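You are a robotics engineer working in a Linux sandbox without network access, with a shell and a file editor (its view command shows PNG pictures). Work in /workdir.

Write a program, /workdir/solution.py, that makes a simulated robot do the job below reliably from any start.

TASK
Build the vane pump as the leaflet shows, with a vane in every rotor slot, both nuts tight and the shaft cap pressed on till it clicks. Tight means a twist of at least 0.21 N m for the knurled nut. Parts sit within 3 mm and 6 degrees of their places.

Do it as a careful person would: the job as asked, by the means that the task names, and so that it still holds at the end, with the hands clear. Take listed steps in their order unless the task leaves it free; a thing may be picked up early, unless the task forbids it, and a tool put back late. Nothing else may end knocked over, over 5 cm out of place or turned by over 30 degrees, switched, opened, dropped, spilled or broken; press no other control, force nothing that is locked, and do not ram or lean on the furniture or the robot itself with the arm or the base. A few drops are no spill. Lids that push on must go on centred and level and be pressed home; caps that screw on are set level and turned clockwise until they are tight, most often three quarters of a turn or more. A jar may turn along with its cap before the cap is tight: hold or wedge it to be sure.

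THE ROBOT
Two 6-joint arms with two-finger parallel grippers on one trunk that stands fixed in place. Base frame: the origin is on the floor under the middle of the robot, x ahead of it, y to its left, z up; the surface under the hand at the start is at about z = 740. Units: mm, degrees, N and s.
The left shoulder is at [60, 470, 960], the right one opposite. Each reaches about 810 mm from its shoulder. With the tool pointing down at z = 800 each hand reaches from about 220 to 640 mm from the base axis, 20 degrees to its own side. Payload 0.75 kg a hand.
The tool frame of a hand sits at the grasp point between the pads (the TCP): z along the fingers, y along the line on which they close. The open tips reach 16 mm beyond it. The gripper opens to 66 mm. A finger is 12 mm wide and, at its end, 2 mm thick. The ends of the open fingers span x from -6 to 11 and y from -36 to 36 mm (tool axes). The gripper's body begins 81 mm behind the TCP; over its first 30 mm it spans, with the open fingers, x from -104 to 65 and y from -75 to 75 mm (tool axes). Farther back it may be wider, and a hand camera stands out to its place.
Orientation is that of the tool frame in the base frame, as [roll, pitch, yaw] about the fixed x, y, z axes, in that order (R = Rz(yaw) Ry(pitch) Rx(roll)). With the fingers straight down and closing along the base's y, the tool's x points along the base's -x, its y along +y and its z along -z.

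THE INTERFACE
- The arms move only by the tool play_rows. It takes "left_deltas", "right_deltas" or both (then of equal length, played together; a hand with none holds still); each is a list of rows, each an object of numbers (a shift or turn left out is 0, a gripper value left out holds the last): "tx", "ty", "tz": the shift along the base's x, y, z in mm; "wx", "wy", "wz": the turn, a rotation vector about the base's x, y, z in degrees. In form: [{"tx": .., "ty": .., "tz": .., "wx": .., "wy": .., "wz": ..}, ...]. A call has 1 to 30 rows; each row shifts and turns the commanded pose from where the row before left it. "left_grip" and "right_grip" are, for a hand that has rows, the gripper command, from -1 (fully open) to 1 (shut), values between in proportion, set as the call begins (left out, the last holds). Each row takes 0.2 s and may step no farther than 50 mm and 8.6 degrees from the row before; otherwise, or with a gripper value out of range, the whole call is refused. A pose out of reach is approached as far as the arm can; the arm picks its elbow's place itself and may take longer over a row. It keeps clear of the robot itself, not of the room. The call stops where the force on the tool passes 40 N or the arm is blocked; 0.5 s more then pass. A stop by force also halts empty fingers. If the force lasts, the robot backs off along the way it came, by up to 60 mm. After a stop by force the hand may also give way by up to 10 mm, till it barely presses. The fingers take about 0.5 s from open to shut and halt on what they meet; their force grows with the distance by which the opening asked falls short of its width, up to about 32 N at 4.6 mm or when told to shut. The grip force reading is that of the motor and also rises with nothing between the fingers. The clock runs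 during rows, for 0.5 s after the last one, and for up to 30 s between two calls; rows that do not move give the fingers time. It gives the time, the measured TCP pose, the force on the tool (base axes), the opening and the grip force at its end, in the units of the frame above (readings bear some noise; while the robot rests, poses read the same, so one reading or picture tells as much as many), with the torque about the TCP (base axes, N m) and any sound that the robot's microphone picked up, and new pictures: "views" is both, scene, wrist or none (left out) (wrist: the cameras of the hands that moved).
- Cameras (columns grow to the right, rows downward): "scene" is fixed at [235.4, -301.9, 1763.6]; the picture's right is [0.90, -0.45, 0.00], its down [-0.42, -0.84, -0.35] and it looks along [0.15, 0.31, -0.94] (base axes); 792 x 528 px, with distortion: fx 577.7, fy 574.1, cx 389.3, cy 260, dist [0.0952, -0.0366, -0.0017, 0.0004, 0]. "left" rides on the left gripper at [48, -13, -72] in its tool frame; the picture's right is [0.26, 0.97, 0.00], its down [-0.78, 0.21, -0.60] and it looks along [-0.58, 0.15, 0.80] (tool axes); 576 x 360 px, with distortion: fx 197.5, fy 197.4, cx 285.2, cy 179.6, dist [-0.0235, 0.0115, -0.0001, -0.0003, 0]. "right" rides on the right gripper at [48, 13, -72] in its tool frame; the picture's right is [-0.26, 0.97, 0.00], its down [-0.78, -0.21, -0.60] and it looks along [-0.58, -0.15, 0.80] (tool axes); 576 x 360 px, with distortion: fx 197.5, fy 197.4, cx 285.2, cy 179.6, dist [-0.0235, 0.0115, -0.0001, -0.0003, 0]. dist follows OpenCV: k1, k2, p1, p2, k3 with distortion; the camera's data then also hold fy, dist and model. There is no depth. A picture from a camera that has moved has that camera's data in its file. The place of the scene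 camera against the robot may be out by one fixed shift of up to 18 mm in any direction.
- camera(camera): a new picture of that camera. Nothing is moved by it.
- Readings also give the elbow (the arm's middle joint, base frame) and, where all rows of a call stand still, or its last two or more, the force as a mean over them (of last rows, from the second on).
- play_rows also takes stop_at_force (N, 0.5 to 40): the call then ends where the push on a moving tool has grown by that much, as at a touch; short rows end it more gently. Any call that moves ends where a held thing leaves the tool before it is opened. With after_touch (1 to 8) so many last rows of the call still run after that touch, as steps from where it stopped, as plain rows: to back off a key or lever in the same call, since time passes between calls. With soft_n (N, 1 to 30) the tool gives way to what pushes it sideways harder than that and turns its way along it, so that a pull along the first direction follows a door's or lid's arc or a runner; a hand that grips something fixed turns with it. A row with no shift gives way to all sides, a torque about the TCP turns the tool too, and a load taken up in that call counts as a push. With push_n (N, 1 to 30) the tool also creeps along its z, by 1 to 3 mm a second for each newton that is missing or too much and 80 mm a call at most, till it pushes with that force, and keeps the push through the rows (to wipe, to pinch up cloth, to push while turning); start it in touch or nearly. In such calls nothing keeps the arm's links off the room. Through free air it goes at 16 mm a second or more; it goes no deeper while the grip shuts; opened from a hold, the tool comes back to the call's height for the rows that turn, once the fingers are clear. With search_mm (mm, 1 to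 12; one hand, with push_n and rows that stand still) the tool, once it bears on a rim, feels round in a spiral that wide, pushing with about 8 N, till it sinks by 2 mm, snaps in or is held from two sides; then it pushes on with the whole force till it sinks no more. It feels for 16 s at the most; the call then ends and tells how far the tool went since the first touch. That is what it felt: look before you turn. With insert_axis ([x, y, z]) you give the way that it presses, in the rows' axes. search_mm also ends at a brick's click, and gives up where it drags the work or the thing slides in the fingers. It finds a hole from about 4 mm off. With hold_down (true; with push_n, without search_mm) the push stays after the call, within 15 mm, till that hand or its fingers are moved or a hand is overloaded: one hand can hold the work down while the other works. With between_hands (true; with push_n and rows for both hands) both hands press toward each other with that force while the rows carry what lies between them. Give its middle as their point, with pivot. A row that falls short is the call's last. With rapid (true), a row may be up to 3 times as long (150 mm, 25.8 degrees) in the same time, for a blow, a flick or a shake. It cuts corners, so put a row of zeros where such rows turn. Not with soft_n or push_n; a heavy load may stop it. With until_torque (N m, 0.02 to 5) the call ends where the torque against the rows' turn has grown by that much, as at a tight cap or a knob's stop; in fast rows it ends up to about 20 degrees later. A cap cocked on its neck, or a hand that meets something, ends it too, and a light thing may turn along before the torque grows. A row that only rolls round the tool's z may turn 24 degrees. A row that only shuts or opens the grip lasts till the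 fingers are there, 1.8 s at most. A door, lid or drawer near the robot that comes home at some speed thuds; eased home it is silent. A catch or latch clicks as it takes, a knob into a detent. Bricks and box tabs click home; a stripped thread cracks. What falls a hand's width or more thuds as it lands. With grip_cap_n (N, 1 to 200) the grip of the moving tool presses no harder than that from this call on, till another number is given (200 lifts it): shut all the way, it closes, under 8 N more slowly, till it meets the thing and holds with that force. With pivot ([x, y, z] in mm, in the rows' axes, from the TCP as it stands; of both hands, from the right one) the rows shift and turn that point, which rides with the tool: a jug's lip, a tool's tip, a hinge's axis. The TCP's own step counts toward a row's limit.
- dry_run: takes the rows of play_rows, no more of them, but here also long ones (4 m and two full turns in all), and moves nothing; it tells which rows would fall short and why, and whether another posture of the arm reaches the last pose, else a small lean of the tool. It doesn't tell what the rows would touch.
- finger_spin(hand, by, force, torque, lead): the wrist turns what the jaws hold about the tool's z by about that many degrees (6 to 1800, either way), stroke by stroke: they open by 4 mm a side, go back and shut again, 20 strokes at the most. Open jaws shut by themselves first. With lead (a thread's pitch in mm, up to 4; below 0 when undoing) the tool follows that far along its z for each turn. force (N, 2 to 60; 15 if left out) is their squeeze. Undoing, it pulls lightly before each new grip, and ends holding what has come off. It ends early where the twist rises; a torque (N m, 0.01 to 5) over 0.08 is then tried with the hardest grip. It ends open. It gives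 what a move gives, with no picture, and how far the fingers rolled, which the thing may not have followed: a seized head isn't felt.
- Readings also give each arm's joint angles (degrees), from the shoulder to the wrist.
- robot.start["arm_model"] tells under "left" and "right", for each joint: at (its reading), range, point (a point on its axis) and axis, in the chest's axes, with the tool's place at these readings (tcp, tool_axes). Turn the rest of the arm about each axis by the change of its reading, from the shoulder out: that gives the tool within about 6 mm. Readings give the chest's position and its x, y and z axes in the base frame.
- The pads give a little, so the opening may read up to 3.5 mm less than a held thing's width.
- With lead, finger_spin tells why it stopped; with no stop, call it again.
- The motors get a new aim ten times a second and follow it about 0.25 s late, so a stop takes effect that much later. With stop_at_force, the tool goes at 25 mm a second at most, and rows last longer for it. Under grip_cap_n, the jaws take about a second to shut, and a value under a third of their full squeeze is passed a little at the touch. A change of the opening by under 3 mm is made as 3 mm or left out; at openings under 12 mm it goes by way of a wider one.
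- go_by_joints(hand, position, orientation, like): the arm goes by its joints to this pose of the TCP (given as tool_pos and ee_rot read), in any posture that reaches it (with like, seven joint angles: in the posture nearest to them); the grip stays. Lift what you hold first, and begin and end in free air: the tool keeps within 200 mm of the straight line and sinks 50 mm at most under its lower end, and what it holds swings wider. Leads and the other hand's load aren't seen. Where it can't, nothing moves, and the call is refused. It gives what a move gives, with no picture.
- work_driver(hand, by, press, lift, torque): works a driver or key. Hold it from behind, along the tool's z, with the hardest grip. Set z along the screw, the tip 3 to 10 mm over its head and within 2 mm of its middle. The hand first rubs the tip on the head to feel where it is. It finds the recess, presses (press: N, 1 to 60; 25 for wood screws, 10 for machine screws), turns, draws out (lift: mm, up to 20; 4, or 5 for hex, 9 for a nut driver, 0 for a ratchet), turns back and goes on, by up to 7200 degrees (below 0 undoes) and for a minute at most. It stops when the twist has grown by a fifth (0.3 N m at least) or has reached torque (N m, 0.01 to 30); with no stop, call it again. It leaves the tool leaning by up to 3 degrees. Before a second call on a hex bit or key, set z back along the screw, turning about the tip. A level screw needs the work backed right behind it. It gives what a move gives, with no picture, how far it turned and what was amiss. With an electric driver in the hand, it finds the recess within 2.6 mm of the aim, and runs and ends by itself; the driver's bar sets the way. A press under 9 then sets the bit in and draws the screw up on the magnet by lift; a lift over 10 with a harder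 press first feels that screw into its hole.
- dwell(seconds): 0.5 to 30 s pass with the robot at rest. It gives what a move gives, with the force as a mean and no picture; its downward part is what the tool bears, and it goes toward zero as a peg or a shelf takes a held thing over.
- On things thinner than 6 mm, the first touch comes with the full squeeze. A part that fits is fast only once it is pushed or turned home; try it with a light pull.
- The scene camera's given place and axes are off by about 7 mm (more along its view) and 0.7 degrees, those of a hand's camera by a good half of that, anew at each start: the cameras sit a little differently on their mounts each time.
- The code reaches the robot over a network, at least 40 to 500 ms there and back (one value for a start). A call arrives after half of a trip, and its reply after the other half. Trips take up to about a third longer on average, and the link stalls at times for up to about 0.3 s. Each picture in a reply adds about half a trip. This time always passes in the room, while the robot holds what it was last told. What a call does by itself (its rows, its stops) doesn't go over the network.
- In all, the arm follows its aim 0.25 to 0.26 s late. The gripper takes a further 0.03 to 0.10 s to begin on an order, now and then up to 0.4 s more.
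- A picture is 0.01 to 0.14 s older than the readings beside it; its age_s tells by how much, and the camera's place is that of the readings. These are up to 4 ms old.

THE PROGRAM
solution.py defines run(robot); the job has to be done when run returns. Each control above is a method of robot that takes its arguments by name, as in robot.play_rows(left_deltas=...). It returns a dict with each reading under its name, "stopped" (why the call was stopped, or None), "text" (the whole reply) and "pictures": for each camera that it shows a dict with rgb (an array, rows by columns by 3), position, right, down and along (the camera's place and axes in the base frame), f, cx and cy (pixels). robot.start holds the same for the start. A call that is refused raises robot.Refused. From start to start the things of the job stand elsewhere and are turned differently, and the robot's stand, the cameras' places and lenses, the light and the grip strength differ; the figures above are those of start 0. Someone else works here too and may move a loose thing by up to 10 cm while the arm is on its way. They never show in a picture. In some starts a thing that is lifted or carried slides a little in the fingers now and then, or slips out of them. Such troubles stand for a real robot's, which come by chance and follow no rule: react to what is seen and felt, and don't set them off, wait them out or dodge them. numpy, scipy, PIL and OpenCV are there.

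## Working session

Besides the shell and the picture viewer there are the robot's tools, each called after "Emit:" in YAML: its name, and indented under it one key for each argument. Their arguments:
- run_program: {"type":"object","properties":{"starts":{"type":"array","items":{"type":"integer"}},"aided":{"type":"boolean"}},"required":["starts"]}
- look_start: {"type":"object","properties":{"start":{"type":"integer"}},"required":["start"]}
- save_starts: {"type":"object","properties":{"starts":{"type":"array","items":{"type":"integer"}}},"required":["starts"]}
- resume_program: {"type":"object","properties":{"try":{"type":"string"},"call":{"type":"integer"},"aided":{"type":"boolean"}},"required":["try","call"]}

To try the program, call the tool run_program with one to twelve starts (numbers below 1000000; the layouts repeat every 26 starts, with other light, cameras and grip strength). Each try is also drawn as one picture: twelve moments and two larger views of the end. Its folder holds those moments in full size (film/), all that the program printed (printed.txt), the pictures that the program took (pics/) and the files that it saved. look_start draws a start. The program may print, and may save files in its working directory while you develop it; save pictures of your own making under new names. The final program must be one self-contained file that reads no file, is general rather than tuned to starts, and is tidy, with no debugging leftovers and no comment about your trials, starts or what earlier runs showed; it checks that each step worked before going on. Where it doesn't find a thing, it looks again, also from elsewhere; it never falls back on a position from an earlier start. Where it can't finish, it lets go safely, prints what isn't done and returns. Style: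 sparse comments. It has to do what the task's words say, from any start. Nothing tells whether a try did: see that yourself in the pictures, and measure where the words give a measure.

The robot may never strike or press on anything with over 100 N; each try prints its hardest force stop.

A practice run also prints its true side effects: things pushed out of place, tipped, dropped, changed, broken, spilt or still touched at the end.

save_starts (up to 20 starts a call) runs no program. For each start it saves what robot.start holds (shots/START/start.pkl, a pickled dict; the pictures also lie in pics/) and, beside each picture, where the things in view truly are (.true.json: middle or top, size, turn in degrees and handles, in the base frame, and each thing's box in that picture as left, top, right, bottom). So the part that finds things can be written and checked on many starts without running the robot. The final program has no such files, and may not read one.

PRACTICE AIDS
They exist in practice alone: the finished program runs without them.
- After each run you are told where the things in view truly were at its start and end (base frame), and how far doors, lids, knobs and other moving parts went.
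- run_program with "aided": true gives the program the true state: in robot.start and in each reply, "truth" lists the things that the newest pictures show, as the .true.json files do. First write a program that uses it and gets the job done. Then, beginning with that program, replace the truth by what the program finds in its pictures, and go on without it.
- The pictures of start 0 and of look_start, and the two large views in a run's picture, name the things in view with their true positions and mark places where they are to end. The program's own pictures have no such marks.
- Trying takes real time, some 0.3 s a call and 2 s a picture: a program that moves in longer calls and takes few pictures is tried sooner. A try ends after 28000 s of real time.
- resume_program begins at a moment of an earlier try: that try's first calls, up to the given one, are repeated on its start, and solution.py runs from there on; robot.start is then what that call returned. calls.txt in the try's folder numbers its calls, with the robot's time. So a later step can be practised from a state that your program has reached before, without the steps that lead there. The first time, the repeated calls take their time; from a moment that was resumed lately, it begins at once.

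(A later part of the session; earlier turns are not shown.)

```bash
cd /workdir; cat src/g_arm.py src/h_plan.py
```

```text
# ---------------------------------------------------------------- moving a soft arm

ROW_KEYS = ('tx', 'ty', 'tz', 'wx', 'wy', 'wz')
JOINT_PACE = np.array([3.6, 3.6, 4.5, 7.5, 6.5, 7.5])
GIVE = np.array([0.0, 0.22, 0.25, 2.0, 1.0, 0.0])


class Trouble(Exception):
    """A step did not work out."""


class Lost(Trouble):
    """A thing cannot be found."""


class Arm:
    """Aims each joint beyond its goal by its droop and its friction band, both learnt as it moves."""

    def __init__(self, cell, name):
        self.cell, self.name, self.hand = cell, name, cell.world.hands[name]
        self.command = self.aim = None
        self.load, self.hold, self.weight, self.asked, self.phase = None, None, 0.0, OPEN, 0.0
        self.lag = np.array([[0, -1.1, -0.43, 0, 0, 0], [0.08, 0.92, 0.45, 0.2, 0.2, 0.2], [0, 3.6, 0, 0, 0, 0]]).T
        self.lag_cov = np.array([np.diag(d) ** 2 for d in [(0.03, 0.03, 0), (0.3, 0.12, 1), (0.2, 0.1, 0)] + [(0.06, 0.06, 0)] * 3])

    def pose(self):
        return self.hand.pose()

    def take(self, reply):
        R = Rotation.from_euler('xyz', reply[self.name + '_ee_rot'], degrees=True).as_matrix()
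        self.reading = frame(reply[self.name + '_tool_pos'], R)
        q = inverse(self.name, self.reading)
        if np.isnan(q).any():
            q = np.array(reply[self.name + '_joint angles'], float)[[0, 1, 3, 4, 5, 6]]
        self.hand.read(q, reply[self.name + '_opening'])

    def jump(self, goal):
        """Goes to a pose by the robot's own planner, which also makes the commanded pose known."""
        q = inverse(self.name, goal)
        euler = Rotation.from_matrix(goal[:3, :3]).as_euler('xyz', degrees=True)
        reply = self.cell.take(self.cell.robot.go_by_joints(
            hand=self.name, position=goal[:3, 3].tolist(), orientation=euler.tolist(), like=np.insert(q, 2, 0).tolist()))
        self.command, self.aim = (self.reading, self.hand.q) if reply['stopped'] else (goal, q)

    def stretch(self, q):
        return jacobian(self.name, q, xf(forward(self.name, q), (0, 0, -150)))[2, 1] / DEG / 1000 + 0.49

    def droop(self, q, push=0.0):
        """Aim minus angle at which the joints rest while the tool presses down with push."""
        levers = jacobian(self.name, q, xf(forward(self.name, q), PINCH))[2] / DEG / 1000
        return self.lag[:, 0] + self.lag[:, 2] * self.stretch(q) + GIVE * levers * (self.weight - push)

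    def play(self, aims, **options):
        rows, at = [], self.command
        for aim in aims:
            goal = forward(self.name, aim)
            d = delta(at, goal)
            n = int(max(norm(d[:3]) / 49, norm(d[3:]) / 8.5)) + 1
            rows += [dict(zip(ROW_KEYS, (d / n).tolist()))] * n
            at = goal
        for i in range(0, len(rows), 30):
            reply = self.cell.take(self.cell.robot.play_rows(**{self.name + '_deltas': rows[i:i + 30]}, **options))
            if reply['stopped']:
                self.command, self.aim = self.reading, self.hand.q
                return reply
        self.command, self.aim = at, aims[-1]
        return reply

    def follow(self, path, free=True, push=0.0, wait=0, **options):
        """Moves through true joint angles after wait rows; a move that meets nothing (free) teaches the lag."""
        start, band = self.hand.q, self.lag[:, 1]
        rest = start + self.droop(start, push)
        at, aim, way, run, aims = start, np.clip(self.aim, rest - band, rest + band), np.zeros(6), np.zeros(6), []
        for q in np.array(path) - self.hand.error():
            moves = np.abs(q - at) > 0.03
            run = np.where(moves, np.abs(q - at) + run * (np.sign(q - at) == way), run)
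            way = np.where(moves, np.sign(q - at), way)
            if not aims and np.abs(rest + way * band - aim)[moves].max(initial=0) > 0.3:
                aims.append(np.where(moves, rest + 0.8 * way * band, aim))
            aim, at = np.where(moves, q + self.droop(q, push) + way * band, aim), np.where(moves, q, at)
            aims.append(aim)
        reply = self.play([np.clip(self.aim, rest - band, rest + band)] * wait + aims, **options)
        miss = at - self.hand.q
        self.lag_cov[1:3, 0, 0] += 0.0004 + (0.002 * norm((at - start)[:3])) ** 2
        if free and not reply['stopped'] and np.abs(miss).max() < 1.3:
            for j in np.flatnonzero((run > 0.8) | ((self.hand.q - start) * way > 0.25)):
                H, P = np.array([1, way[j], self.stretch(at)]), self.lag_cov[j]
                gain = P @ H / (H @ P @ H + (0.12, 0.13, 0.22, 0.22, 0.22, 0.25)[j] ** 2)
                self.lag[j] += gain * miss[j]
                P -= np.outer(gain, H @ P)
            self.lag[:, 1] = self.lag[:, 1].clip(0, (0.5, 1.8, 0.9, 0.6, 0.6, 0.6))
        return reply

    def straight(self, goal, step=20.0, start=None):
        """Joint angles along the straight way to goal, or None where the arm can't follow it."""
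        start = self.pose() if start is None else start
        d = delta(start, goal)
        n = int(max(norm(d[:3]) / step, norm(d[3:]) / 5)) + 1
        path = inverse(self.name, np.array([moved(start, d * k / n) for k in range(n + 1)]))
        with np.errstate(invalid='ignore'):
            fine = (path[1:] > LOWEST - (0, 0, 9, 3, 4, 3)).all() and (path[1:] < HIGHEST + 2).all()
        return path[1:] if fine and np.abs(np.diff(path, axis=0)).max() < 40 else None

    def line(self, goal, step=20.0, free=True, **options):
        path = self.straight(goal, step)
        if path is None:
            raise Trouble(f'the {self.name} hand cannot reach where it has to go')
        return self.follow(path, free, **options)

    def trim(self, goal, point=PINCH, across=0.6, height=1.5, tries=3):
        """Brings a point of the tool to where goal has it, with the lighter joints as far as they will do."""
        for _ in range(tries):
            pose, q = self.pose(), self.hand.joints()
            d = np.r_[xf(goal, point) - xf(pose, point), delta(pose, goal)[3:]]
            if norm(d[:2]) < across and abs(d[2]) < height and norm(d[3:]) < 1.5:
                return True
            J = jacobian(self.name, q, xf(pose, point))
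            weights = np.array([8, 8, 4 * across / height, 1, 1, 1])
            for first in (3, 2):
                dq = np.zeros(6)
                A = J[:, first:] * weights[:, None]
                dq[first:] = np.linalg.solve(A.T @ A + np.eye(6 - first) * 0.3, A.T @ (d * weights))
                left = d - J @ dq
                if norm(left[:2]) < 0.5 * across and abs(left[2]) < 0.8 * height and norm(left[3:]) < 1.3:
                    self.follow([q + dq])
                    break
            else:
                self.line(goal, 6)
        return False

    def sway(self, start, goal, point, radius, twist=0.0, pace=0.7, push=0.0):
        """Creeps from start to goal while the light joints take a point of the tool round in small circles."""
        d = delta(start, goal)
        n = int(np.clip(norm(d[:3]) / pace, 5, 20))
        path = inverse(self.name, np.array([moved(start, d * min(k / n, 1)) for k in range(1, n + 2)]))
        if np.isnan(path).any():
            raise Trouble(f'the {self.name} hand cannot reach where it has to go')
        light, weights = [0, 3, 4, 5], np.array([1, 1, 0.1, 0.5, 0.5, 1.5])
        J = jacobian(self.name, path[0], xf(start, point))[:, light] * weights[:, None]
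        self.phase += 2.4
        for k, a in enumerate(self.phase + 1.25 * np.arange(n)):
            want = np.array([radius * np.cos(a), radius * np.sin(a), 0, 0, 0, twist * np.sin(0.6 * a)]) * weights
            path[k, light] += np.linalg.solve(J.T @ J + 0.05 * np.eye(4), J.T @ want)
        return self.follow(path, False, push)

    def relax(self):
        """Sets each aim where its joint neither pushes nor pulls."""
        return self.play([self.hand.q + self.droop(self.hand.q)])

    def fingers(self, opening):
        """The option that sends the fingers to an opening as a move begins."""
        self.asked = opening
        return {self.name + '_grip': float(np.clip(1 - opening / 33, -1, 1))}

    def grip(self, opening, rows=3):
        self.play([self.aim] * rows, **self.fingers(opening))
        return self.hand.opening

    def spans(self, width):
        return -3.8 < self.hand.opening - width < 2.5

    def take_up(self, thing, hold):
        """Notes that the shut fingers have squared the thing up and carry it."""
        M = inv(self.pose()) @ thing.pose()
        y = M[1, :3]
        if hold.curved:
            face = np.r_[y[:2] / norm(y[:2]), 0]
        else:
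            face = np.eye(3)[np.argmax(np.abs(y))] * np.sign(y[np.argmax(np.abs(y))])
        M = frame(PINCH, turn(np.cross(M[:3, :3] @ face, (0, 1, 0)) / DEG)) @ frame(-PINCH) @ M
        M[1, 3] -= xf(M, (hold.x * np.sign(xf(inv(M), PINCH)[0]), 0, hold.height + 4))[1]
        thing.put(self.hand, M, pinch_doubt(M, 1.0, 2.5))
        self.load, self.hold, self.weight = thing, hold, thing.kind.weight
        self.lag_cov[1:3, 0, 0] += (0.1 * self.weight) ** 2

    def drop(self):
        self.lag_cov[1:3, 0, 0] += (0.1 * self.weight) ** 2
        self.load, self.weight = None, 0.0


def pinch_doubt(M, slide, pivot):
    """Covariance of a thing, at M in the tool, that may slide and pivot between the pads."""
    A = adjoint(inv(M) @ frame(PINCH))
    return A @ np.diag([slide, 0.3 * slide, slide, 0.35 * pivot, pivot, 0.35 * pivot]) ** 2 @ A.T
# ---------------------------------------------------------------- clearance, ways and grips

FAR = 30.0
TILTS = np.arange(-40, 66, 5)


class Body:
    """Solids and skin points of several shapes in one frame."""

    def __init__(self, placed=(), grow=0.0):
        self.solids = [s.at(M, grow) for shape, M in placed for s in shape.solids]
        self.skin = np.vstack([np.zeros((0, 3))] + [xf(M, shape.skin) for shape, M in placed])
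        self.grow = np.full(len(self.skin), grow)

    def __add__(self, other):
        both = Body()
        both.solids, both.skin = self.solids + other.solids, np.vstack([self.skin, other.skin])
        both.grow = np.r_[self.grow, other.grow]
        return both

    def clearance(self, poses, room):
        """How near this body comes to the table or to room, at each pose; FAR at the most."""
        R, p = poses[:, :3, :3], poses[:, :3, 3]
        skin = self.skin @ R.transpose(0, 2, 1) + p[:, None]
        gap = np.minimum(skin[..., 2].min(1) - TABLE, FAR)
        low, high = skin.min((0, 1)) - FAR - 15, skin.max((0, 1)) + FAR + 15
        keep = ((room.skin > low) & (room.skin < high)).all(1)
        points, grow = room.skin[keep], room.grow[keep]
        for s in self.solids:
            i, j = np.nonzero(cdist(R @ s.centre + p, points) < s.radius + FAR)
            np.minimum.at(gap, i, s.distance(np.einsum('nk,nkj->nj', points[j] - p[i], R[i])) - grow[j])
        flat_skin = skin.reshape(-1, 3)
        for s in room.solids:
            if norm(np.clip(s.centre, low, high) - s.centre) < s.radius:
                i = np.flatnonzero(cdist(flat_skin, s.centre[None])[:, 0] < s.radius + FAR)
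                np.minimum.at(gap, i // len(self.skin), s.distance(flat_skin[i]))
        return gap


def things_body(things):
    return Body([(t.kind.shape, t.pose()) for t in things])


def hand_body(opening, load=None, at=np.eye(4), grow=0.0):
    return Body([(hand_shape(round(opening)), at)] + ([(load.kind.shape, at @ load.M)] if load else []), grow)


def arm_body(arm, pose=None):
    """A hand with its load and forearm, and a margin, as something for the other hand to keep clear of."""
    pose = arm.pose() if pose is None else pose
    _, _, points = chain(arm.name, np.nan_to_num(inverse(arm.name, pose)))
    forearm = Shape().hull([p + c for p in points[2:4] for c in grid(*[(-36, 36)] * 3)])
    return hand_body(arm.hand.opening, arm.load, pose, 12) + Body([(forearm, np.eye(4))], 12)


def crowding(gap, least, ample):
    return np.where(gap < least, np.inf, np.maximum(1 - (gap - least) / (ample - least), 0) ** 2)


def pinches(azimuths, height):
    """Tool poses, by azimuth and tilt, that pinch the z axis with the fingertips down to height."""
    poses = np.array([[tool((0, 0, 0), a, t) for t in TILTS] for a in azimuths])
    lowest = (poses[..., 2, :3] @ np.array([(8.1, 0, 16.3), (-1.8, 0, 16.3)]).T).min(-1)
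    poses[..., :3, 3] = -poses[..., :3, :3] @ PINCH
    poses[..., 2, 3] = height - lowest
    return poses


@functools.lru_cache(None)
def grip_poses(kind, hold):
    """A hold as tool poses in the thing's frame, by like side, azimuth on that side and tilt."""
    centre = UP * (hold.height + 5)
    poses = frame(centre + (hold.x, 0, 0), rx(hold.roll)) @ frame(-centre) @ pinches(hold.azimuths, hold.height)
    return np.array([flat(yaw=side) @ poses for side in range(0, 360, kind.period or 10)])


def skews(kind, hold):
    """Small turns by which the open fingers may stand askew to a plate, which they then square up: price, turn."""
    angles = grid((0, 5, -5), (0, 8, -8), [0]) if kind in PLATES and not hold.spare else [(0, 0, 0)]
    return [(abs(roll) / 10 + abs(yaw) / 20, frame(kind.middle, rz(yaw) @ rx(roll)) @ frame(-kind.middle))
            for roll, yaw, _ in angles]


def pose_costs(hand, poses, rise, room=None, first=None, then=None):
    """How awkward it is to come down by rise to each tool pose, with the fingers at one opening and then at another."""
    shape, poses = poses.shape[:-2], poses.reshape(-1, 4, 4)
    above, near = (poses + frame(shift) - np.eye(4) for shift in (rise, 1.5 * UP))
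    q, q_above = inverse(hand, poses), inverse(hand, above)
    cost = np.maximum(strain(q), strain(q_above)) + 0.4 * (poses[:, 2, 2] + 1)
    cost += 0.1 * (np.nan_to_num(q[:, 5]) / 90) ** 2 + np.where(np.abs(q - q_above).max(1) < 60, 0, np.inf)
    if room is not None:
        for opening, at, least, ample, weight in ((first, near, -0.5, 4, 3), (then, near, -2.5, 3, 1), (first, above, 1, 10, 0.7)):
            i = np.flatnonzero(cost < np.inf)
            if len(i):
                cost[i] += weight * crowding(hand_body(opening).clearance(at[i], room), least, ample)
    return cost.reshape(shape)


def joint_path(corners, pace=1.0):
    path = []
    for a, b in zip(corners, corners[1:]):
        n = int(np.max(np.abs(b - a) / JOINT_PACE / pace)) + 1
        path += [a + (b - a) * (k + 1) / n for k in range(n)]
    return path


def find_way(arm, goal, room):
    """Corners, in joint angles, of a clear way to goal; None if there is none."""
    a, b = arm.hand.joints(), inverse(arm.name, goal)
    if np.isnan(b).any():
        return None
    body = hand_body(max(arm.hand.opening, arm.asked), arm.load)
    ends = body.clearance(np.array([arm.pose(), goal]), room)

    def lifted(q, height, back=0):
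        pose = forward(arm.name, q)
        inward = (shoulder(arm.name) - pose[:3, 3]) * (1, 1, 0)
        for more in (0, 15, 40):
            up = inverse(arm.name, shifted(pose, UP * height + inward / norm(inward) * (back + more)))
            if strain(up) < np.inf and np.abs(up - q).max() < 70:
                return up
        return q - (0, height / 10, 0, 0, 0, 0)

    home = inverse(arm.name, home_pose(arm.name))
    ways = [[a, b]]
    for height, back in ((25, 0), (55, 0), (40, 50), (90, 0), (90, 60), (140, 20), (60, 120), (160, 100)):
        up_a, up_b = lifted(a, height, back), lifted(b, height, back)
        ways += [[a, up_a, b], [a, up_b, b], [a, up_a, up_b, b]]
    for height in (30, 70, 130):
        ways += [[a, lifted(a, height), home, lifted(b, height), b]]
    best = (-5.0, None)
    for corners in sorted(ways, key=lambda w: len(joint_path(w))):
        poses = np.array([forward(arm.name, q) for q in [a] + joint_path(corners, 0.4)])
        went = np.r_[0, np.cumsum(norm(np.diff(poses[:, :3, 3], axis=0), axis=1))]
        need = np.minimum(np.minimum(ends[0] + 0.2 * went, ends[1] + 0.2 * (went[-1] - went)) - 1, 20)
        spare = (body.clearance(poses, room) - need).min()
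        if spare > 0:
            return corners
        best = max(best, (spare, corners), key=lambda c: c[0])
    return best[1]


def home_pose(hand):
    return tool((300, 400 * SIDES[hand], 1000), -15 * SIDES[hand], -5)


def aside_pose(hand):
    return tool((230, 640 * SIDES[hand], 1020), 42 * SIDES[hand], -10)


def viewpoints(hand, target, distances, elevations, aims=(11, 24)):
    """Tool poses from which the hand's camera has target clear of its fingers."""
    poses = []
    for azimuth, elevation, aim, distance in itertools.product(range(0, 360, 15), elevations, aims, distances):
        pose = tool((0, 0, 0), azimuth, 90 - elevation - aim)
        eye = target - rz(azimuth) @ ry(elevation) @ (distance, 0, 0)
        poses.append(shifted(pose, eye - xf(pose, CAMERA[hand][:3, 3])))
    return np.array(poses)
```

```bash
cd /workdir; cat src/i_cell.py; cat my/hooks.py my/x4.py my/sum.sh my/build.sh
```

```text
# ---------------------------------------------------------------- the robot in its room

TABLE_AREA = (225, 790, -600, 640)
LEANS = {**dict.fromkeys(PLATES, (9, 9)), **dict.fromkeys((NUT, CAP, ROTOR), (2, 3))}
FIRM = (0.3, 0.15)
LEVELS = (0, 10, 15, 18, 26)
IN_PLACE = (0.2, 0.2, 0.05, 0.3, 0.3, 0.5)


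class Cell:
    def __init__(self, robot):
        self.robot, self.world = robot, World()
        self.arms = {name: Arm(self, name) for name in SIDES}
        self.clicked = False
        self.take(robot.start)
        self.base, self.tray, self.board, self.leaflet, self.ring, self.cover, self.cap, *self.nuts = (
            Thing(self.world, kind) for kind in (BASE, TRAY, BOARD, LEAFLET, RING, COVER, CAP, NUT, NUT))
        *self.pins, self.shaft, self.rotor = (Thing(self.world, kind) for kind, _ in TRAY_PLACES[:4])
        self.vanes = [Thing(self.world, VANE) for _ in range(6)]
        self.bronze, self.steel = (Thing(self.world, kind) for kind, _ in BOARD_PLACES)
        self.views, self.shunned = {}, collections.Counter()

    def take(self, reply):
        for arm in self.arms.values():
            arm.take(reply)
        heard = ' '.join(line for line in reply.get('text', '').split('\n') if line.startswith('heard'))
        self.clicked |= 'snap' in heard or 'click' in heard
        return reply

    def other(self, arm):
        return self.arms['left' if arm.name == 'right' else 'right']

    def room(self, *without):
        held = [arm.load for arm in self.arms.values()]
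        return things_body([t for t in self.world.known() if t not in without and t not in held])

    def snap(self, *arms):
        reply = self.take(self.robot.play_rows(views='wrist', **{arm.name + '_deltas': [{}] for arm in arms}))
        return {arm: reply['pictures'].get(arm.name) or self.robot.camera(camera=arm.name)['pictures'][arm.name]
                for arm in arms}

    def look(self, arms, *focus, jolt=1.0):
        """Takes pictures with the hands' cameras and fits the things in focus, the loads and what lies near."""
        for t in self.world.things:
            t.score = t.size = 0.0
        loads = [arm.load for arm in self.arms.values() if arm.load]
        for load in loads:
            load.doubt(pinch_doubt(load.M, 0.2 * jolt, 0.6 * jolt))
        for arm, picture in self.snap(*arms).items():
            self.views[arm] = View(picture)
        for arm in arms:
            self.fit_view(arm, [t.root() for t in focus], loads)

    def fit_view(self, arm, focus, loads):
        view, camera = self.views[arm], arm.hand.camera
        rays = {t: camera.pose()[:3, 3] - t.middle() for t in self.world.known()
                if t.root() is t and t is not self.leaflet and t not in focus + loads}
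        near = [t for t, ray in rays.items() if norm(ray) < min(180 + t.kind.radius, 2.2 * ray[2])]
        for lead in sorted(dict.fromkeys(focus + loads), key=lambda t: t.parent is not arm.hand):
            group, before = self.world.group(lead) if lead not in loads else [lead], self.world.P.copy()
            if self.world.observe(view, camera, group, 0.5 if lead in loads else 0.42) is False:
                # A load that its own camera has just seen cannot have shifted in the fingers: the hand is off.
                if lead in loads and lead.size < 25:
                    lead.doubt(pinch_doubt(lead.M, 3, 7))
                else:
                    (lead.parent if lead in loads else arm.hand).loosen()
                if not self.world.observe(view, camera, group, 0.45 if lead in loads else 0.55):
                    self.world.P[:] = before
        for lead in near:
            self.world.observe(view, camera, self.world.group(lead), 0.62)

    def go(self, arm, goal):
        """Takes a hand to goal by a clear way, if there is one."""
        other = arm_body(self.other(arm))
        free = hand_body(max(arm.hand.opening, arm.asked), arm.load).clearance(goal[None], other)[0] > 2
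        corners = find_way(arm, goal, self.room() + other) if free else None
        if corners is None:
            return False
        arm.follow(joint_path(corners))
        if norm(delta(arm.pose(), goal)[:3]) > 30:
            raise Trouble(f'the {arm.name} hand was held up on its way')
        return True

    def go_home(self, arm):
        return self.go(arm, home_pose(arm.name))

    def travel(self, arm, goal):
        """Takes a hand to goal, sending the other one home if it is in the way."""
        if not self.go(arm, goal) and not (self.go_home(self.other(arm)) and self.go(arm, goal)):
            raise Trouble(f'the {arm.name} hand finds no clear way')

    def make_room(self, arm, poses):
        other = self.other(arm)
        if hand_body(OPEN, arm.load).clearance(np.array(poses), arm_body(other)).min() < 2:
            self.go_home(other)

    def calibrate(self, arm):
        done = 0
        for opening in (OPEN, 22, 44, 56, 32):
            arm.grip(opening, 4)
            done += self.world.calibrate(self.snap(arm)[arm], arm.hand)
            if done == 2:
                break
        arm.grip(OPEN)
        if not done:
            raise Trouble(f'the {arm.name} camera does not show its fingers')

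    def ground(self, point):
        """The height of what lies uppermost at a point of the table."""
        column = np.r_[point[:2], 0] + np.outer(TABLE + np.arange(125), UP)
        inside = np.min([s.distance(column) for s in self.room().solids], 0) < 0.1
        return column[inside, 2].max(initial=TABLE)

    def seek(self, view, camera, thing, area=TABLE_AREA, least=0.5, levels=(0,)):
        """Looks for a thing that stands at one of the levels above the table, and enters it."""
        kind, lean = thing.kind, LEANS.get(thing.kind, FIRM)
        thing.known = False
        twins = [t.middle() for t in self.world.known() if t.kind is kind]

        def likely(pose):
            middle = xf(pose, kind.middle)
            if any(norm((middle - twin)[:2]) < kind.high[0] + 6 for twin in twins):
                return False
            return len(levels) == 1 or abs(self.ground(middle) - xf(pose, kind.shape.skin)[:, 2].min()) < 4

        levels = [BODY_TOP - TABLE] if kind is BASE else [7] if kind in PLATES else levels
        found = self.world.find(view, camera, kind, [flat(z=TABLE + z) for z in levels], area, lean, likely)
        if not found or found[0] < least:
            return False
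        if kind in (BASE, BOARD, TRAY) and yaw_of(found[1]) > 0:
            found = (found[0], found[1] @ flat(yaw=180), found[2] @ flat(yaw=180))
        self.world.enter(view, camera, thing, found, lean)
        contents = {TRAY: zip(self.pins + [self.shaft, self.rotor] + self.vanes, TRAY_PLACES),
                    BOARD: zip((self.bronze, self.steel), BOARD_PLACES)}
        for part, (_, M) in contents.get(kind, ()):
            if not part.seen:
                part.put(thing, M, IN_PLACE)
        return True

    def inspect(self, arm, target, distance):
        """Brings a hand's camera to look down on target; False if it has no such view."""
        views = viewpoints(arm.name, target, (distance, distance + 40), (50, 65, 80), (14,))
        q = inverse(arm.name, views)
        cost = strain(q) + np.nan_to_num(np.abs(q - arm.hand.joints())).max(1) / 100 + 0.6 * views[:, 2, 2]
        order = np.argsort(cost)[:min((cost < np.inf).sum(), 30)]
        if len(order):
            cost[order] += 2 * crowding(hand_body(OPEN, arm.load).clearance(views[order], self.room()), 20, FAR)
        if not len(order) or cost[order].min() == np.inf:
            return False
        self.travel(arm, views[order[cost[order].argmin()]])
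        return True

    def nearest(self, point):
        return self.arms['left' if point[1] > 0 else 'right']

    def look_at(self, point, distance, *focus):
        """Looks down on a point with the nearer hand that can, and returns that hand."""
        for arm in self.nearest(point), self.other(self.nearest(point)):
            if not arm.load and self.inspect(arm, point, distance):
                self.look([arm], *focus)
                return arm
        return None

    def borne_out(self, thing):
        """Looks at a thing from near, and forgets it if it is not there."""
        thing.doubt(lying_doubt(thing.pose(), 3, 0, 0, 0))
        thing.known = bool(self.look_at(thing.middle(), 150, thing)) and thing.score > 0.48
        return thing.known

    def overview(self):
        """The scene camera's picture, with both arms out of its way."""
        for name, arm in self.arms.items():
            self.go(arm, aside_pose(name))
        return View(self.robot.camera(camera='scene')['pictures']['scene'])

    def seek_about(self, thing, point, distance):
        arm = self.look_at(point, distance)
        area = (max(point[0] - 150, TABLE_AREA[0]), point[0] + 150, point[1] - 150, point[1] + 150)
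        return bool(arm) and self.seek(self.views[arm], arm.hand.camera, thing, area, 0.45, LEVELS) and self.borne_out(thing)

    def locate(self, thing):
        """Finds a thing anew: round about where it was, then from the scene camera, then all over the table."""
        holder, last = thing.parent, [xf(thing.pose(), thing.kind.middle)] if thing.seen else []
        if thing.known and holder in (self.tray, self.board):
            self.look_at(last[0], 220, holder)
            if holder.score < 0.4:
                self.locate(holder)
                self.look_at(thing.middle(), 180, thing)
            if thing.score > 0.48:
                return
        thing.known = False
        if any(self.seek_about(thing, point * (1, 1, 0) + UP * (TABLE + 20), d) for point in last for d in (200, 270)):
            return
        if self.seek(self.overview(), self.world.scene, thing, least=0.4, levels=LEVELS) and self.borne_out(thing):
            return
        places = np.array(grid((350, 560), range(-450, 500, 225), [TABLE + 10]))
        for point in sorted(places, key=lambda p: norm(p - last[0]) if last else 0):
            if self.seek_about(thing, point, 210):
                return
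        raise Lost(f'the {thing.kind.name} is nowhere to be seen')

    def survey(self):
        for name, arm in self.arms.items():
            arm.jump(aside_pose(name))
        view = View(self.robot.camera(camera='scene')['pictures']['scene'])
        self.world.scene.put(None, view.pose, (12, 12, 13, 0.6, 0.6, 0.6))
        self.seek(view, self.world.scene, self.leaflet, (560, 900, -350, 350), 0.4)
        for thing in (self.tray, self.base, self.board, self.cover, self.ring, self.cap, *self.nuts):
            self.seek(view, self.world.scene, thing, least=0.55 if thing.kind in LEANS else 0.4)
        for arm in self.arms.values():
            arm.follow(joint_path([arm.hand.joints(), inverse(arm.name, home_pose(arm.name))]))
            self.calibrate(arm)
        for thing in (self.board, self.base, self.tray):
            if thing.known:
                self.look_at(thing.middle(), 230, thing)
            if not thing.known or thing.score < 0.4:
                self.locate(thing)


# dev instrumentation, appended after the sources
exec(open('/workdir/my/tools.py').read())
import traceback,copy
LOG=open('log.txt','w',buffering=1)
def S(v,n=1): return '['+' '.join(('%.*f'%(n,x)).replace('-0.0','0').replace('.0','') if n==1 else '%.*f'%(n,x) for x in v)+']'
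def log(*a): print('%6.1f'%NOW[0],*a,file=LOG)
NOW=[0.];CALLS=[0];LOOKS=[0];TRUTH=[None];MOVES=[];T0=time.process_time()
class Spy:
    def __init__(s,robot): s._r=robot;s.start=robot.start;s.Refused=robot.Refused
    def __getattr__(s,name):
        f=getattr(s._r,name)
        def call(**k):
            r=f(**k);CALLS[0]+=1;NOW[0]=r.get('time',NOW[0])
            if r.get('truth'): TRUTH[0]=r['truth']
            if r.get('stopped'): log('STOPPED',name,r['stopped'])
            for l in r.get('text','').split('\n'):
                if any(w in l.lower() for w in ('sound','heard','click','thud','crack','slip','left the tool','microphone')): log('TEXT',l[:200])
            return r
        return call
_follow=Arm.follow
def follow(s,path,free=True,push=0.0,**o):
    o['push']=push
    q0=s.hand.q.copy();a0=s.aim.copy();err=s.hand.error().copy();lag=s.lag.copy();r=_follow(s,path,free,**o)
    goal=forward(s.name,np.array(path[-1]));d=delta(goal,forward(s.name,s.hand.q+err))
    MOVES.append((s.name,free,s.weight,q0,a0,np.array(path)-err,s.aim.copy(),s.hand.q.copy(),lag,r['stopped']))
    log(' mv',s.name[0],len(path),('' if free else 'c')+(' p%g'%o['push'] if o.get('push') else ''),S(goal[:3,3],0),'miss',S(d[:3]),'%.1f'%norm(d[3:]),'Fz %.0f'%r[s.name+'_force'][2])
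    return r
Arm.follow=follow
_grip=Arm.grip
def grip(s,w,*a,**k):
    p=s.pose();r=_grip(s,w,*a,**k);log(' grip',s.name[0],w,'->',r,S(delta(p,s.pose())[:3]));return r
Arm.grip=grip
_snap=Cell.snap
def snap(c,*arms):
    r=_snap(c,*arms);c._pics=r;return r
Cell.snap=snap
def nm(t): return t.kind.name.split()[-1 if t.kind in (PIN,BASE,RING) else 0][:6]
def draw(c,arm,name,text=''):
    v=c.views[arm];w=c.world;cam=arm.hand.camera
    S=w.sights(v,cam,[t for t in w.known() if t is not c.leaflet])
    im=overlay(v,[si.project(w.relative(cam,t)[0])[0] for t,si in S.items()],size=1152,centre=v.size/2,half=288,dot=3,gamma=.75)[216:936]
    cv2.putText(im,name+' '+text,(4,20),0,.7,(0,0,0),4);cv2.putText(im,name+' '+text,(4,20),0,.7,(255,255,255),1)
    os.makedirs('ov',exist_ok=True);cv2.imwrite(f'ov/{name}.jpg',im[:,:,::-1],[1,88])
def state(c):
    r,v,p=c.robot,c.views,getattr(c,'_pics',None);c.robot,c.views,c._pics=None,{},None
    try: return dumps(c)
    finally: c.robot,c.views,c._pics=r,v,p
import io
class _P(pickle.Pickler):
    def persistent_id(s,o):
        if isinstance(o,Kind): return 'K'+o.name
        if isinstance(o,Hold): return [('H',k.name,k.holds.index(o)) for k in globals().values() if isinstance(k,Kind) and o in k.holds][0]
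        if isinstance(o,type) and o.__name__ in globals() and globals()[o.__name__] is o and o.__name__ not in ('Rotation',): return 'C'+o.__name__
    def reducer_override(s,o):
        if type(o).__name__ in globals() and globals()[type(o).__name__] is type(o) and not isinstance(o,(type,Kind)) and hasattr(o,'__dict__'): return (object.__new__,(type(o),),o.__dict__)
        return NotImplemented
class _U(pickle.Unpickler):
    def persistent_load(s,i):
        if i[0]=='H': return s.persistent_load('K'+i[1]).holds[i[2]]
        return globals()[i[1:]] if i[0]=='C' else [k for k in globals().values() if isinstance(k,Kind) and k.name==i[1:]][0]
def dumps(o):
    f=io.BytesIO();_P(f).dump(o);return f.getvalue()
def loads(b): return _U(io.BytesIO(b)).load()
_fit=Cell.fit_view
def fit_view(c,arm,*a,**k):
    if not getattr(c,'_fresh',0): return _fit(c,arm,*a,**k)
    p=arm.pose();r=_fit(c,arm,*a,**k)
    c._note.append(f'{arm.name[0]}{S(delta(p,arm.pose())[:3])}');return r
Cell.fit_view=fit_view
_look=Cell.look
def look(c,arms,*focus,**k):
    LOOKS[0]+=1;n=LOOKS[0];c._note=[];c._fresh=0;st=state(c);c._fresh=1;t0=time.process_time()
    seen=_look(c,arms,*focus,**k);c._fresh=0
    os.makedirs('st',exist_ok=True)
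    pickle.dump((st,{a.name:({**p,'rgb':cv2.imencode('.png',p['rgb'])[1]},a.hand.q,a.hand.opening) for a,p in c._pics.items()},TRUTH[0],[c.world.things.index(t) for t in focus]),open(f'st/{n:03d}.pkl','wb'))
    show=list(dict.fromkeys([t.root() for t in focus]+list(focus)+[a.load for a in c.arms.values() if a.load]))
    log('look',n,' '.join(c._note),' '.join('%s:%.2f/%d'%(nm(t),t.score,t.size) for t in show),*['held %s t%.1f inB %s'%(S(a.load.M[:3,3]),tilt_of(a.load.pose()),S(local_delta(c.base.pose(),a.load.pose())[[0,1,2,5]])) for a in c.arms.values() if a.load])
    for a in arms: draw(c,a,f'{n:03d}{a.name[0]}')
    return seen
Cell.look=look
def mark(c,name):
    os.makedirs('ck',exist_ok=True);pickle.dump((state(c),CALLS[0],LOOKS[0]),open(f'ck/{name}.pkl','wb'));log('=== checkpoint',name,'call',CALLS[0],'cpu %.0f'%(time.process_time()-T0))
    pickle.dump(MOVES,open('moves.pkl','wb'))
def restore(path,robot):
    st,CALLS[0],LOOKS[0]=pickle.load(open(path,'rb'));c=loads(st);c.robot=robot;return c
def true_of(name,near):
    name={'vane':'pump vane','rotor':'slotted rotor','shaft':'pump shaft','nut':'knurled nut','cap':'shaft cap','cover':'pump cover','bronze plate':'bronze wear plate','steel plate':'steel port plate'}.get(name,name)
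    T=[t for t in TRUTH[0] or [] if t['name']==name]
    if not T: return '-'
    t=min(T,key=lambda t:norm(np.array(t['centre'])-near));return 'TRUE %s yaw %d tilt %d'%(S(t['centre'],0),t['yaw'],t['tilt'])
START=int(os.getcwd().split('start')[-1]) if 'start' in os.getcwd() else -1

def print(*a,**k):
    import builtins
    if START<0 or 'file' in k: return builtins.print(*a,**k)
    log('PRINT',*a)
def todo(c,names=None,first=0):
    for i,(name,step,thing) in enumerate(c.steps()):
        if i>=first and (names is None or i in names):
            try: c.do(name,step,thing)
            except Exception:
                log('FAILED',name,traceback.format_exc())
                try: c.withdraw()
                except Exception: log(traceback.format_exc())
            mark(c,'s%02d'%i)
PLAN={}
def run(robot):
    c=Builder(Spy(robot))
    try:
        c.prepare();mark(c,'survey');todo(c,PLAN.get(START));c.withdraw()
    except Exception: log(traceback.format_exc())
    mark(c,'end')
#!/bin/bash
# sum.sh run [start]: the events of a dev run
for d in /workdir/runs/$1_start${2:-*}; do echo "## $d"; grep -h "PRINT\|FAILED\|STOPPED\|TEXT\|checkpoint\|Error\|direct " $d/log.txt | sed 's/=== checkpoint //; s/ call [0-9]* cpu [0-9]*//; s/ \+/ /g' | cut -c1-${W:-110} | tr '\n' ';' | sed 's/\.[0-9] / /g'; echo; done
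#!/bin/bash
# build.sh [experiment file]: dev build with hooks; no argument: the clean program
cd /workdir
if [ -z "$1" ]; then cat src/*.py > solution.py; else cat src/*.py my/hooks.py "$1" > solution.py; fi
python -c "import ast;ast.parse(open('/workdir/solution.py').read())"
```

```bash
cd /workdir; cat -n src/j_hands.py
```

```text
     1	# ---------------------------------------------------------------- picking and fitting
     2	
     3	Plan = collections.namedtuple('Plan', 'cost arm hold grip seat', defaults=(np.inf, None, None, None, None))
     4	EASY = 1.3
     5	HOVER = 28.0
     6	
     7	
     8	@dataclasses.dataclass(eq=False)
     9	class Seat:
    10	    """Where a thing belongs, on a parent or on the table.
    11	
    12	    entries are the heights above it at which the thing meets something; it is let go at the height end.
    13	    It comes down from the side that drift points to. ways are its choices of price, lean and end."""
    14	    parent: Thing
    15	    M: np.ndarray
    16	    entries: tuple = (0,)
    17	    end: float = 0.0
    18	    drift: tuple = (0, 0, 0)
    19	    lean: tuple = (0, 0, 0)
    20	    ways: tuple = ()
    21	
    22	    def pose(self, height=0.0):
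    23	        shift = UP * height + np.multiply(self.drift, max(height - self.entries[0] - 4, 0))
    24	        return (self.parent.pose() if self.parent else np.eye(4)) @ moved(self.M, np.r_[shift, self.lean])
    25	
    26	    def turned(self, M):
    27	        return dataclasses.replace(self, M=self.M @ M)
    28	
    29	    def choices(self):
    30	        return [(price, dataclasses.replace(self, lean=lean, end=end)) for price, lean, end in self.ways] or [(0, self)]
    31	
    32	    def offset(self, thing):
    33	        M = inv(self.parent.pose()) @ thing.pose() if self.parent else thing.pose()
    34	        return local_delta(self.M, moved(M, -np.r_[0, 0, 0, self.lean]))
    35	
    36	
    37	def approach_way(pose):
    38	    """The direction nearest to straight up that keeps a thing midway between the fingers."""
    39	    way = UP - pose[:3, 1] * pose[2, 1]
    40	    return way / norm(way)
    41	
    42	
    43	def pairing(pick, place, hold):
    44	    """Cost of each grip at the pick, with the best like side for it at the place."""
    45	    barred = np.where((TILTS < hold.tilts[0]) | (TILTS > hold.tilts[1]), np.inf, 0)
    46	    return pick + place.min(-3, keepdims=True) + np.maximum(10 - TILTS, 0) / 60 + barred + hold.price
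    47	
    48	
    49	class Fitter(Cell):
    50	    def pick_costs(self, arm, thing, pose, hold, more=Body()):
    51	        """Costs by skew, like side, azimuth and tilt; more is something else that is in the way."""
    52	        grips, room = grip_poses(thing.kind, hold), self.room(thing) + more
    53	        return np.array([price + pose_costs(arm.name, pose @ skew @ grips, 45 * UP, room, hold.wide, hold.width)
    54	                         for price, skew in skews(thing.kind, hold)])
    55	
    56	    def place_costs(self, arm, kind, seat, hold, room):
    57	        """Costs by the seat's choice, like side, azimuth and tilt."""
    58	        return np.array([price + pose_costs(arm.name, way.pose(way.end) @ grip_poses(kind, hold),
    59	                                            (way.pose(way.entries[0] + HOVER) - way.pose(way.end))[:3, 3], room,
    60	                                            hold.width - 1, hold.loose) for price, way in seat.choices()])
    61	
    62	    def places(self, thing, seat):
    63	        """The costs of putting a thing on a seat, by arm and hold."""
    64	        room = self.room(thing)
    65	        return {(arm, hold): self.place_costs(arm, thing.kind, seat, hold, room) + self.shunned[thing, arm, hold]
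    66	                for arm in self.arms.values() for hold in thing.kind.holds if not (hold.spare and seat.parent)}
    67	
    68	    def plan(self, thing, seat, places=None, pose=None, former=Plan()):
    69	        """How a thing is best taken from pose to its seat, which is turned to suit the grip."""
    70	        kind, best = thing.kind, Plan()
    71	        for (arm, hold), place in (places or self.places(thing, seat)).items():
    72	            if place.min() + hold.price >= best.cost + 0.3:
    73	                continue
    74	            cost = pairing(self.pick_costs(arm, thing, thing.pose() if pose is None else pose, hold), place.min(0), hold)
    75	            grips = grip_poses(kind, hold)
    76	            askew = np.array([skew @ grips for _, skew in skews(kind, hold)])
    77	            if former.arm is arm:
    78	                cost -= 0.3 * (np.abs(askew - former.grip).max((-2, -1)) < 1e-6)
    79	            i = np.unravel_index(cost.argmin(), cost.shape)
    80	            if cost[i] < best.cost:
    81	                way, side = np.unravel_index(place[..., i[2], i[3]].argmin(), place.shape[:2])
    82	                turned = seat.choices()[way][1].turned(grips[side, i[2], i[3]] @ inv(grips[i[1:]]))
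    83	                best = Plan(cost[i], arm, hold, askew[i], turned)
    84	        return best
    85	
    86	    def free_spots(self, thing, period):
    87	        """Poses for a thing on free parts of the table, and how cramped each is."""
    88	        points = np.array(grid(range(280, 601, 40), range(-400, 401, 40), [TABLE]), float)
    89	        gaps = np.min([s.distance(points + UP * 8) for s in self.room(thing).solids], 0) - thing.kind.high[0]
    90	        yaws = range(0, period or 1, 20)
    91	        return (np.array([flat(*p, yaw) for p in points[gaps > 22] for yaw in yaws]),
    92	                np.repeat(crowding(gaps[gaps > 22], 22, 110), len(yaws)))
    93	
    94	    def layover(self, thing, seat, places):
    95	        """The cost of changing the grip at a free spot of the table, and that spot."""
    96	        kind = thing.kind
    97	        spots, cramped = self.free_spots(thing, kind.period)
    98	        legs = np.full((2, len(spots)), np.inf)
    99	        for arm, hold in itertools.product(self.arms.values(), kind.holds):
   100	            there = pose_costs(arm.name, spots[:, None, None, None] @ grip_poses(kind, hold), 45 * UP)
   101	            pick = self.pick_costs(arm, thing, thing.pose(), hold).min(0)
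   102	            legs[0] = np.minimum(legs[0], pairing(pick, there, hold).min((1, 2, 3)))
   103	            if (arm, hold) in places:
   104	                legs[1] = np.minimum(legs[1], pairing(there, places[arm, hold].min(0), hold).min((1, 2, 3)))
   105	        hoped, best = legs.sum(0), (np.inf, None)
   106	        for i in np.argsort(hoped + 0.7 * cramped + norm(spots[:, :3, 3] - thing.middle(), axis=1) / 2000)[:90:3]:
   107	            if hoped[i] < best[0] - 0.25:
   108	                spot = Seat(None, spots[i])
   109	                cost = self.plan(thing, spot).cost + self.plan(thing, seat, places, spots[i]).cost
   110	                best = min(best, (cost, spot), key=lambda b: b[0])
   111	        return best
   112	
   113	    def over(self, thing, grip, height):
   114	        pose = thing.pose() @ grip
   115	        return shifted(pose, approach_way(pose) * height)
   116	
   117	    def confirm(self, arm, thing):
   118	        self.look([arm], thing)
   119	        if thing.score < 0.38:
   120	            raise Trouble(f'the {thing.kind.name} is not where it was')
   121	
   122	    def pick(self, thing, seat, places=None):
   123	        """Picks a thing up for its seat: the arm, and the seat turned to suit the grip."""
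   124	        kind, plan, root, places = thing.kind, Plan(), thing.root(), places or self.places(thing, seat)
   125	        for _ in range(4):
   126	            former, plan = plan, self.plan(thing, seat, places, former=plan)
   127	            _, arm, hold, grip, turned = plan
   128	            if not arm:
   129	                raise Trouble(f'no hand can take the {kind.name} to its place')
   130	            clear = kind.height - hold.height + 6
   131	            back = self.over(thing, grip, clear + 10) @ flat(8, 0, -35)
   132	            if former.arm is arm and norm(delta(arm.pose(), back)) < 25:
   133	                break
   134	            self.travel(arm, back)
   135	            if root is not self.base:
   136	                root.doubt(lying_doubt(root.pose(), 3, *LEANS.get(root.kind, (0, 0)), 1.5 * bool(root.kind.period)) / 2)
   137	            self.confirm(arm, thing)
   138	        self.make_room(arm, [self.over(thing, grip, h) for h in (0, 40)])
   139	        arm.line(self.over(thing, grip, clear), 10, wait=1, **arm.fingers(hold.wide))
   140	        self.confirm(arm, thing)
   141	        arm.trim(self.over(thing, grip, clear), across=1.5, height=4, tries=2)
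   142	        arm.line(self.over(thing, grip, 1.5), 6)
   143	        self.look([arm], thing)
   144	        arm.trim(self.over(thing, grip, 0.5), across=1.3, height=1.5)
   145	        arm.grip(0, 4)
   146	        if not arm.spans(hold.width):
   147	            arm.grip(hold.wide)
   148	            raise Trouble(f'the fingers missed the {kind.name}')
   149	        arm.take_up(thing, hold)
   150	        self.look([arm])
   151	        arm.line(raised(arm.pose(), 40), 8)
   152	        self.see_load([arm])
   153	        return arm, turned
   154	
   155	    def see_load(self, eyes, *focus, jolt=1.0):
   156	        """Looks, and checks that the first of the hands still has its load."""
   157	        arm = eyes[0]
   158	        if not arm.spans(arm.hold.width):
   159	            raise Trouble(f'the {arm.load.kind.name} has slipped from the fingers')
   160	        self.look(eyes, *focus, jolt=jolt)
   161	
   162	    def lay_handy(self, thing, seat, places, anyway=False):
   163	        """Moves a thing to a free spot of the table if one grip will not take it to its seat."""
   164	        if not thing.known or (self.plan(thing, seat, places).cost > EASY and thing.root() is thing
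   165	                               and not self.borne_out(thing)):
   166	            self.locate(thing)
   167	        cost = np.inf if anyway else self.plan(thing, seat, places).cost
   168	        if cost > EASY and thing.kind not in (PIN, SHAFT):
   169	            detour, spot = self.layover(thing, seat, places)
   170	            log('direct %.1f detour %.1f' % (cost, detour))
   171	            if detour + (1.0 if thing.kind is VANE else 0.6) < cost:
   172	                self.set_down(*self.pick(thing, spot))
   173	
   174	    def fetch(self, thing, seat):
   175	        places = self.places(thing, seat)
   176	        self.lay_handy(thing, seat, places)
   177	        return self.pick(thing, seat, places)
   178	
   179	    def watch(self, worker, target, poses):
   180	        """Brings the other hand's camera to where it sees target from another side than the worker's does."""
   181	        arm = self.other(worker)
   182	        views = np.r_[arm.pose()[None], viewpoints(arm.name, target, (135, 175, 230), (12, 25, 40, 55))]
   183	        eyes = views[:, :3, 3] + views[:, :3, :3] @ CAMERA[arm.name][:3, 3]
   184	        rays = (eyes - target) / norm(eyes - target, axis=1)[:, None]
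   185	        own = xf(poses[0], CAMERA[worker.name][:3, 3]) - target
   186	        q = inverse(arm.name, views)
   187	        cost = (strain(q) + 1.5 * (rays[:, :2] @ own[:2] / norm(own[:2])) ** 2 + norm(eyes - target, axis=1) / 150
   188	                + 0.8 * (rays[:, 2] - 0.45) ** 2 + np.nan_to_num(np.abs(q - arm.hand.joints())).max(1) / 500)
   189	        C = xf(inv(arm.hand.camera.pose()), target)
   190	        cost[0] += -0.25 if abs(C[0]) < 0.7 * C[2] and -0.6 * C[2] < C[1] < 0.15 * C[2] else np.inf
   191	        busy = sum((arm_body(worker, pose) for pose in poses), self.room())
   192	        screens = hand_body(worker.hand.opening, None, poses[0]).solids + self.room().solids
   193	        r = min(worker.load.kind.high[0], 20) if worker.load else 10
   194	        marks = target + np.array(grid((-r, r), (-r, r), (3, 15)))
   195	        order = np.argsort(cost)[:min((cost < np.inf).sum(), 150)]
   196	        if len(order):
   197	            cost[order] += 2 * crowding(hand_body(arm.hand.opening).clearance(views[order], busy), 8, 25)
   198	            cost[order] += [2 * hidden(screens, eyes[i], marks).mean() for i in order]
   199	        for i in sorted(order, key=lambda i: cost[i])[:4]:
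   200	            if cost[i] < np.inf and (i == 0 or self.go(arm, views[i])):
   201	                return [worker, arm]
   202	        self.make_room(worker, poses)
   203	        return [worker]
   204	
   205	    def above(self, arm, seat, height):
   206	        """Tool pose that has the load at a height above its seat."""
   207	        return seat.pose(height) @ inv(arm.load.M)
   208	
   209	    def aim_at(self, seat, height, eyes):
   210	        arm = eyes[0]
   211	        for _ in range(3):
   212	            off = seat.offset(arm.load)
   213	            if norm(off[:2]) < 0.7 and norm(off[3:]) < 0.43 * arm.load.kind.slant and abs(off[2] - height) < 2:
   214	                break
   215	            arm.trim(self.above(arm, seat, height), arm.load.M[:3, 3], 0.7, 2, 2)
   216	            self.see_load(eyes, self.base)
   217	
   218	    def line_up(self, arm, seat, later=()):
   219	        """Brings the load to above where it enters, and returns its hand and the one that watches."""
   220	        entry = seat.entries[0]
   221	        self.travel(arm, self.above(arm, seat, entry + HOVER))
   222	        self.see_load([arm], self.base)
   223	        poses = [self.above(arm, seat, h) for h in (entry + 3, seat.end, entry + 40)]
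   224	        eyes = self.watch(arm, seat.pose(entry)[:3, 3], poses + list(later))
   225	        self.see_load(eyes, self.base)
   226	        for height, step in ((11, 8), (4, 3)):
   227	            arm.line(self.above(arm, seat, entry + height), step)
   228	            self.see_load(eyes, self.base)
   229	        self.aim_at(seat, entry + 3, eyes)
   230	        return eyes
   231	
   232	    def lower(self, seat, eyes):
   233	        """Works the load down to where it is let go, backing off wherever it catches."""
   234	        arm, stalls, tries = eyes[0], 0, 0
   235	        thing = arm.load
   236	        off = seat.offset(thing)
   237	        while off[2] > seat.end + 1:
   238	            height = off[2]
   239	            ahead = max([e for e in seat.entries if e < height + 4], default=-np.inf)
   240	            step = 4.5 if height < ahead + 4 else min(max(height - ahead - 2, 4.5), 14)
   241	            arm.sway(self.above(arm, seat, height), self.above(arm, seat, max(height - step, seat.end - 2)), thing.M[:3, 3],
   242	                     0.8 + 0.5 * stalls, 0.6 * stalls * bool(thing.kind.period), step / 6.5)
   243	            if seat.parent is self.rotor:
   244	                self.rotor.doubt((0.05, 0.05, 0, 0, 0, 1))
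   245	            self.see_load(eyes, self.base, jolt=3)
   246	            off = seat.offset(thing)
   247	            log('   off', S(off))
   248	            stalls = stalls + 1 if height - off[2] < 1.2 else 0
   249	            perched = norm(off[:2]) > 1.2 and any(abs(off[2] - e) < 2 for e in seat.entries)
   250	            if stalls and off[2] < seat.end + 2.8 and not perched and norm(off[3:5]) < thing.kind.slant:
   251	                break
   252	            if stalls > (0 if perched else 2) or norm(off[3:5]) > thing.kind.slant:
   253	                stalls, tries = 0, tries + 1
   254	                if tries > 8:
   255	                    raise Trouble(f'the {thing.kind.name} does not go in')
   256	                arm.line(self.above(arm, seat, off[2] + 5), 3, free=False)
   257	                self.see_load(eyes, self.base, jolt=3)
   258	                self.aim_at(seat, off[2] + 4, eyes)
   259	                off = seat.offset(thing)
   260	
   261	    def release(self, arm, opening):
   262	        arm.drop()
   263	        arm.relax()
   264	        arm.grip(opening)
   265	
   266	    def flush(self, vane, eyes):
   267	        """Whether a steep view has a vane's colour in its slot and none round about; None without such a view."""
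   268	        points = xf(vane.pose(), grid((-3, 0, 3), [0], [22.4]) + grid((-3, 1, 5), (-5.5, 5.5), [22.4]) + grid((-9, 11.5), [0], [22.4]))
   269	        for arm in eyes:
   270	            view, camera = self.views[arm], arm.hand.camera
   271	            C, ray = xf(inv(camera.pose()), points), camera.pose()[:3, 3] - points[1]
   272	            screens = [s for owner, solids in self.world.screens(camera).items() if owner is not vane for s in solids]
   273	            shown = view.shows(C) & ~hidden(screens, np.zeros(3), C)
   274	            if ray[2] > 0.5 * norm(ray) and norm(ray) < 200 and shown[:3].sum() > 1 and shown[3:].sum() > 4:
   275	                brown = view.sample(view.likeness('brown'), C) > 0.8
   276	                log('   flush', arm.name, shown * 1, brown * 1)
   277	                return brown[:3][shown[:3]].mean() > 0.6 and (brown & shown)[3:].sum() < 2
   278	        return None
   279	
   280	    def on_seat(self, thing, seat, eyes):
   281	        if thing.kind is not VANE:
   282	            off = seat.offset(thing)
   283	            return thing.score > 0.35 and abs(off[2]) < 2.8 and norm(off[3:5]) < 2.5
   284	        thing.M = seat.M
   285	        for arm in [None] + eyes[::-1]:
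   286	            if arm and self.inspect(arm, thing.middle() + 11 * UP, 125):
   287	                self.look([arm], self.base)
   288	            if self.flush(thing, [arm] if arm else eyes):
   289	                return True
   290	        return False
   291	
   292	    def let_go(self, seat, eyes):
   293	        """Leaves the load on its seat, and checks that it is there."""
   294	        arm = eyes[0]
   295	        thing, hold, seat = arm.load, arm.hold, dataclasses.replace(seat, lean=(0, 0, 0))
   296	        self.release(arm, hold.loose)
   297	        thing.put(seat.parent, seat.M, (0.3, 0.3, 1.5, 0.7, 0.7, 1.5 * bool(thing.kind.period)))
   298	        arm.line(raised(arm.pose(), thing.kind.height - hold.height + 25), 8)
   299	        self.look(eyes, self.base, thing)
   300	        log('   seated', S(seat.offset(thing)), '%.2f' % thing.score, true_of(thing.kind.name, thing.middle()))
   301	        if not self.on_seat(thing, seat, eyes):
   302	            raise Trouble(f'the {thing.kind.name} is not on its seat')
   303	        thing.put(seat.parent, seat.M @ flat(yaw=seat.offset(thing)[5]), (0.2, 0.2, 0.2, 0.2, 0.2, 0.7 * bool(thing.kind.period)))
   304	
   305	    def set_down(self, arm, spot):
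   306	        thing, hold = arm.load, arm.hold
   307	        self.make_room(arm, [self.above(arm, spot, 0)])
   308	        self.travel(arm, self.above(arm, spot, 35))
   309	        self.see_load([arm])
   310	        for height in (8, 3, -2, -4):
   311	            arm.line(self.above(arm, spot, height), 4, free=height > 5)
   312	            if height < 0 and spot.offset(thing)[2] > height + 3:
   313	                break
   314	        pose = thing.pose()
   315	        self.release(arm, hold.wide)
   316	        thing.put(None, flat(*pose[:2, 3], TABLE, yaw_of(pose)), (3, 3, *FIRM, FIRM[1], 3 * bool(thing.kind.period)))
   317	        arm.line(raised(arm.pose(), thing.kind.height + 25), 8)
   318	        self.confirm(arm, thing)
   319	
   320	    def fit(self, thing, seat):
   321	        arm, seat = self.fetch(thing, seat)
   322	        eyes = self.line_up(arm, seat)
   323	        self.lower(seat, eyes)
   324	        self.let_go(seat, eyes)
   325	
   326	    def free_hand(self, arm):
   327	        """Takes a hand out of the work and sets down what it still holds."""
   328	        thing = arm.load
   329	        if thing and not arm.spans(arm.hold.width):
   330	            thing.put(None, thing.pose(), np.zeros(6))
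   331	            thing.known = False
   332	            arm.drop()
   333	        if not arm.load and arm.asked < arm.hand.opening:
   334	            self.release(arm, arm.hand.opening + 8)
   335	        foot = min(thing.pose()[2, 3], arm.pose()[2, 3] - 20) if arm.load else arm.pose()[2, 3] - 16
   336	        rise = min(BODY_TOP + 85 - foot, 85)
   337	        if rise > 0 and norm((arm.pose() - self.base.pose())[:2, 3]) < 70 and arm.straight(raised(arm.pose(), rise)) is not None:
   338	            arm.line(raised(arm.pose(), rise), 5, free=False)
   339	        if arm.load:
   340	            self.shunned[thing, arm, arm.hold] += 0.7
   341	            spots, cramped = self.free_spots(thing, 360)
   342	            cost = cramped + pose_costs(arm.name, spots @ inv(thing.M), 45 * UP, self.room(), arm.hold.width, arm.hold.wide)
   343	            self.set_down(arm, Seat(None, spots[cost.argmin()]))
   344	
   345	    def recover(self, thing):
   346	        """Frees the hands after trouble with a thing, and finds out where it is."""
   347	        for arm in self.arms.values():
   348	            self.free_hand(arm)
   349	        if not thing.known or thing.root() is not self.base or not self.borne_out(thing):
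   350	            self.locate(thing)
   351	
   352	
```

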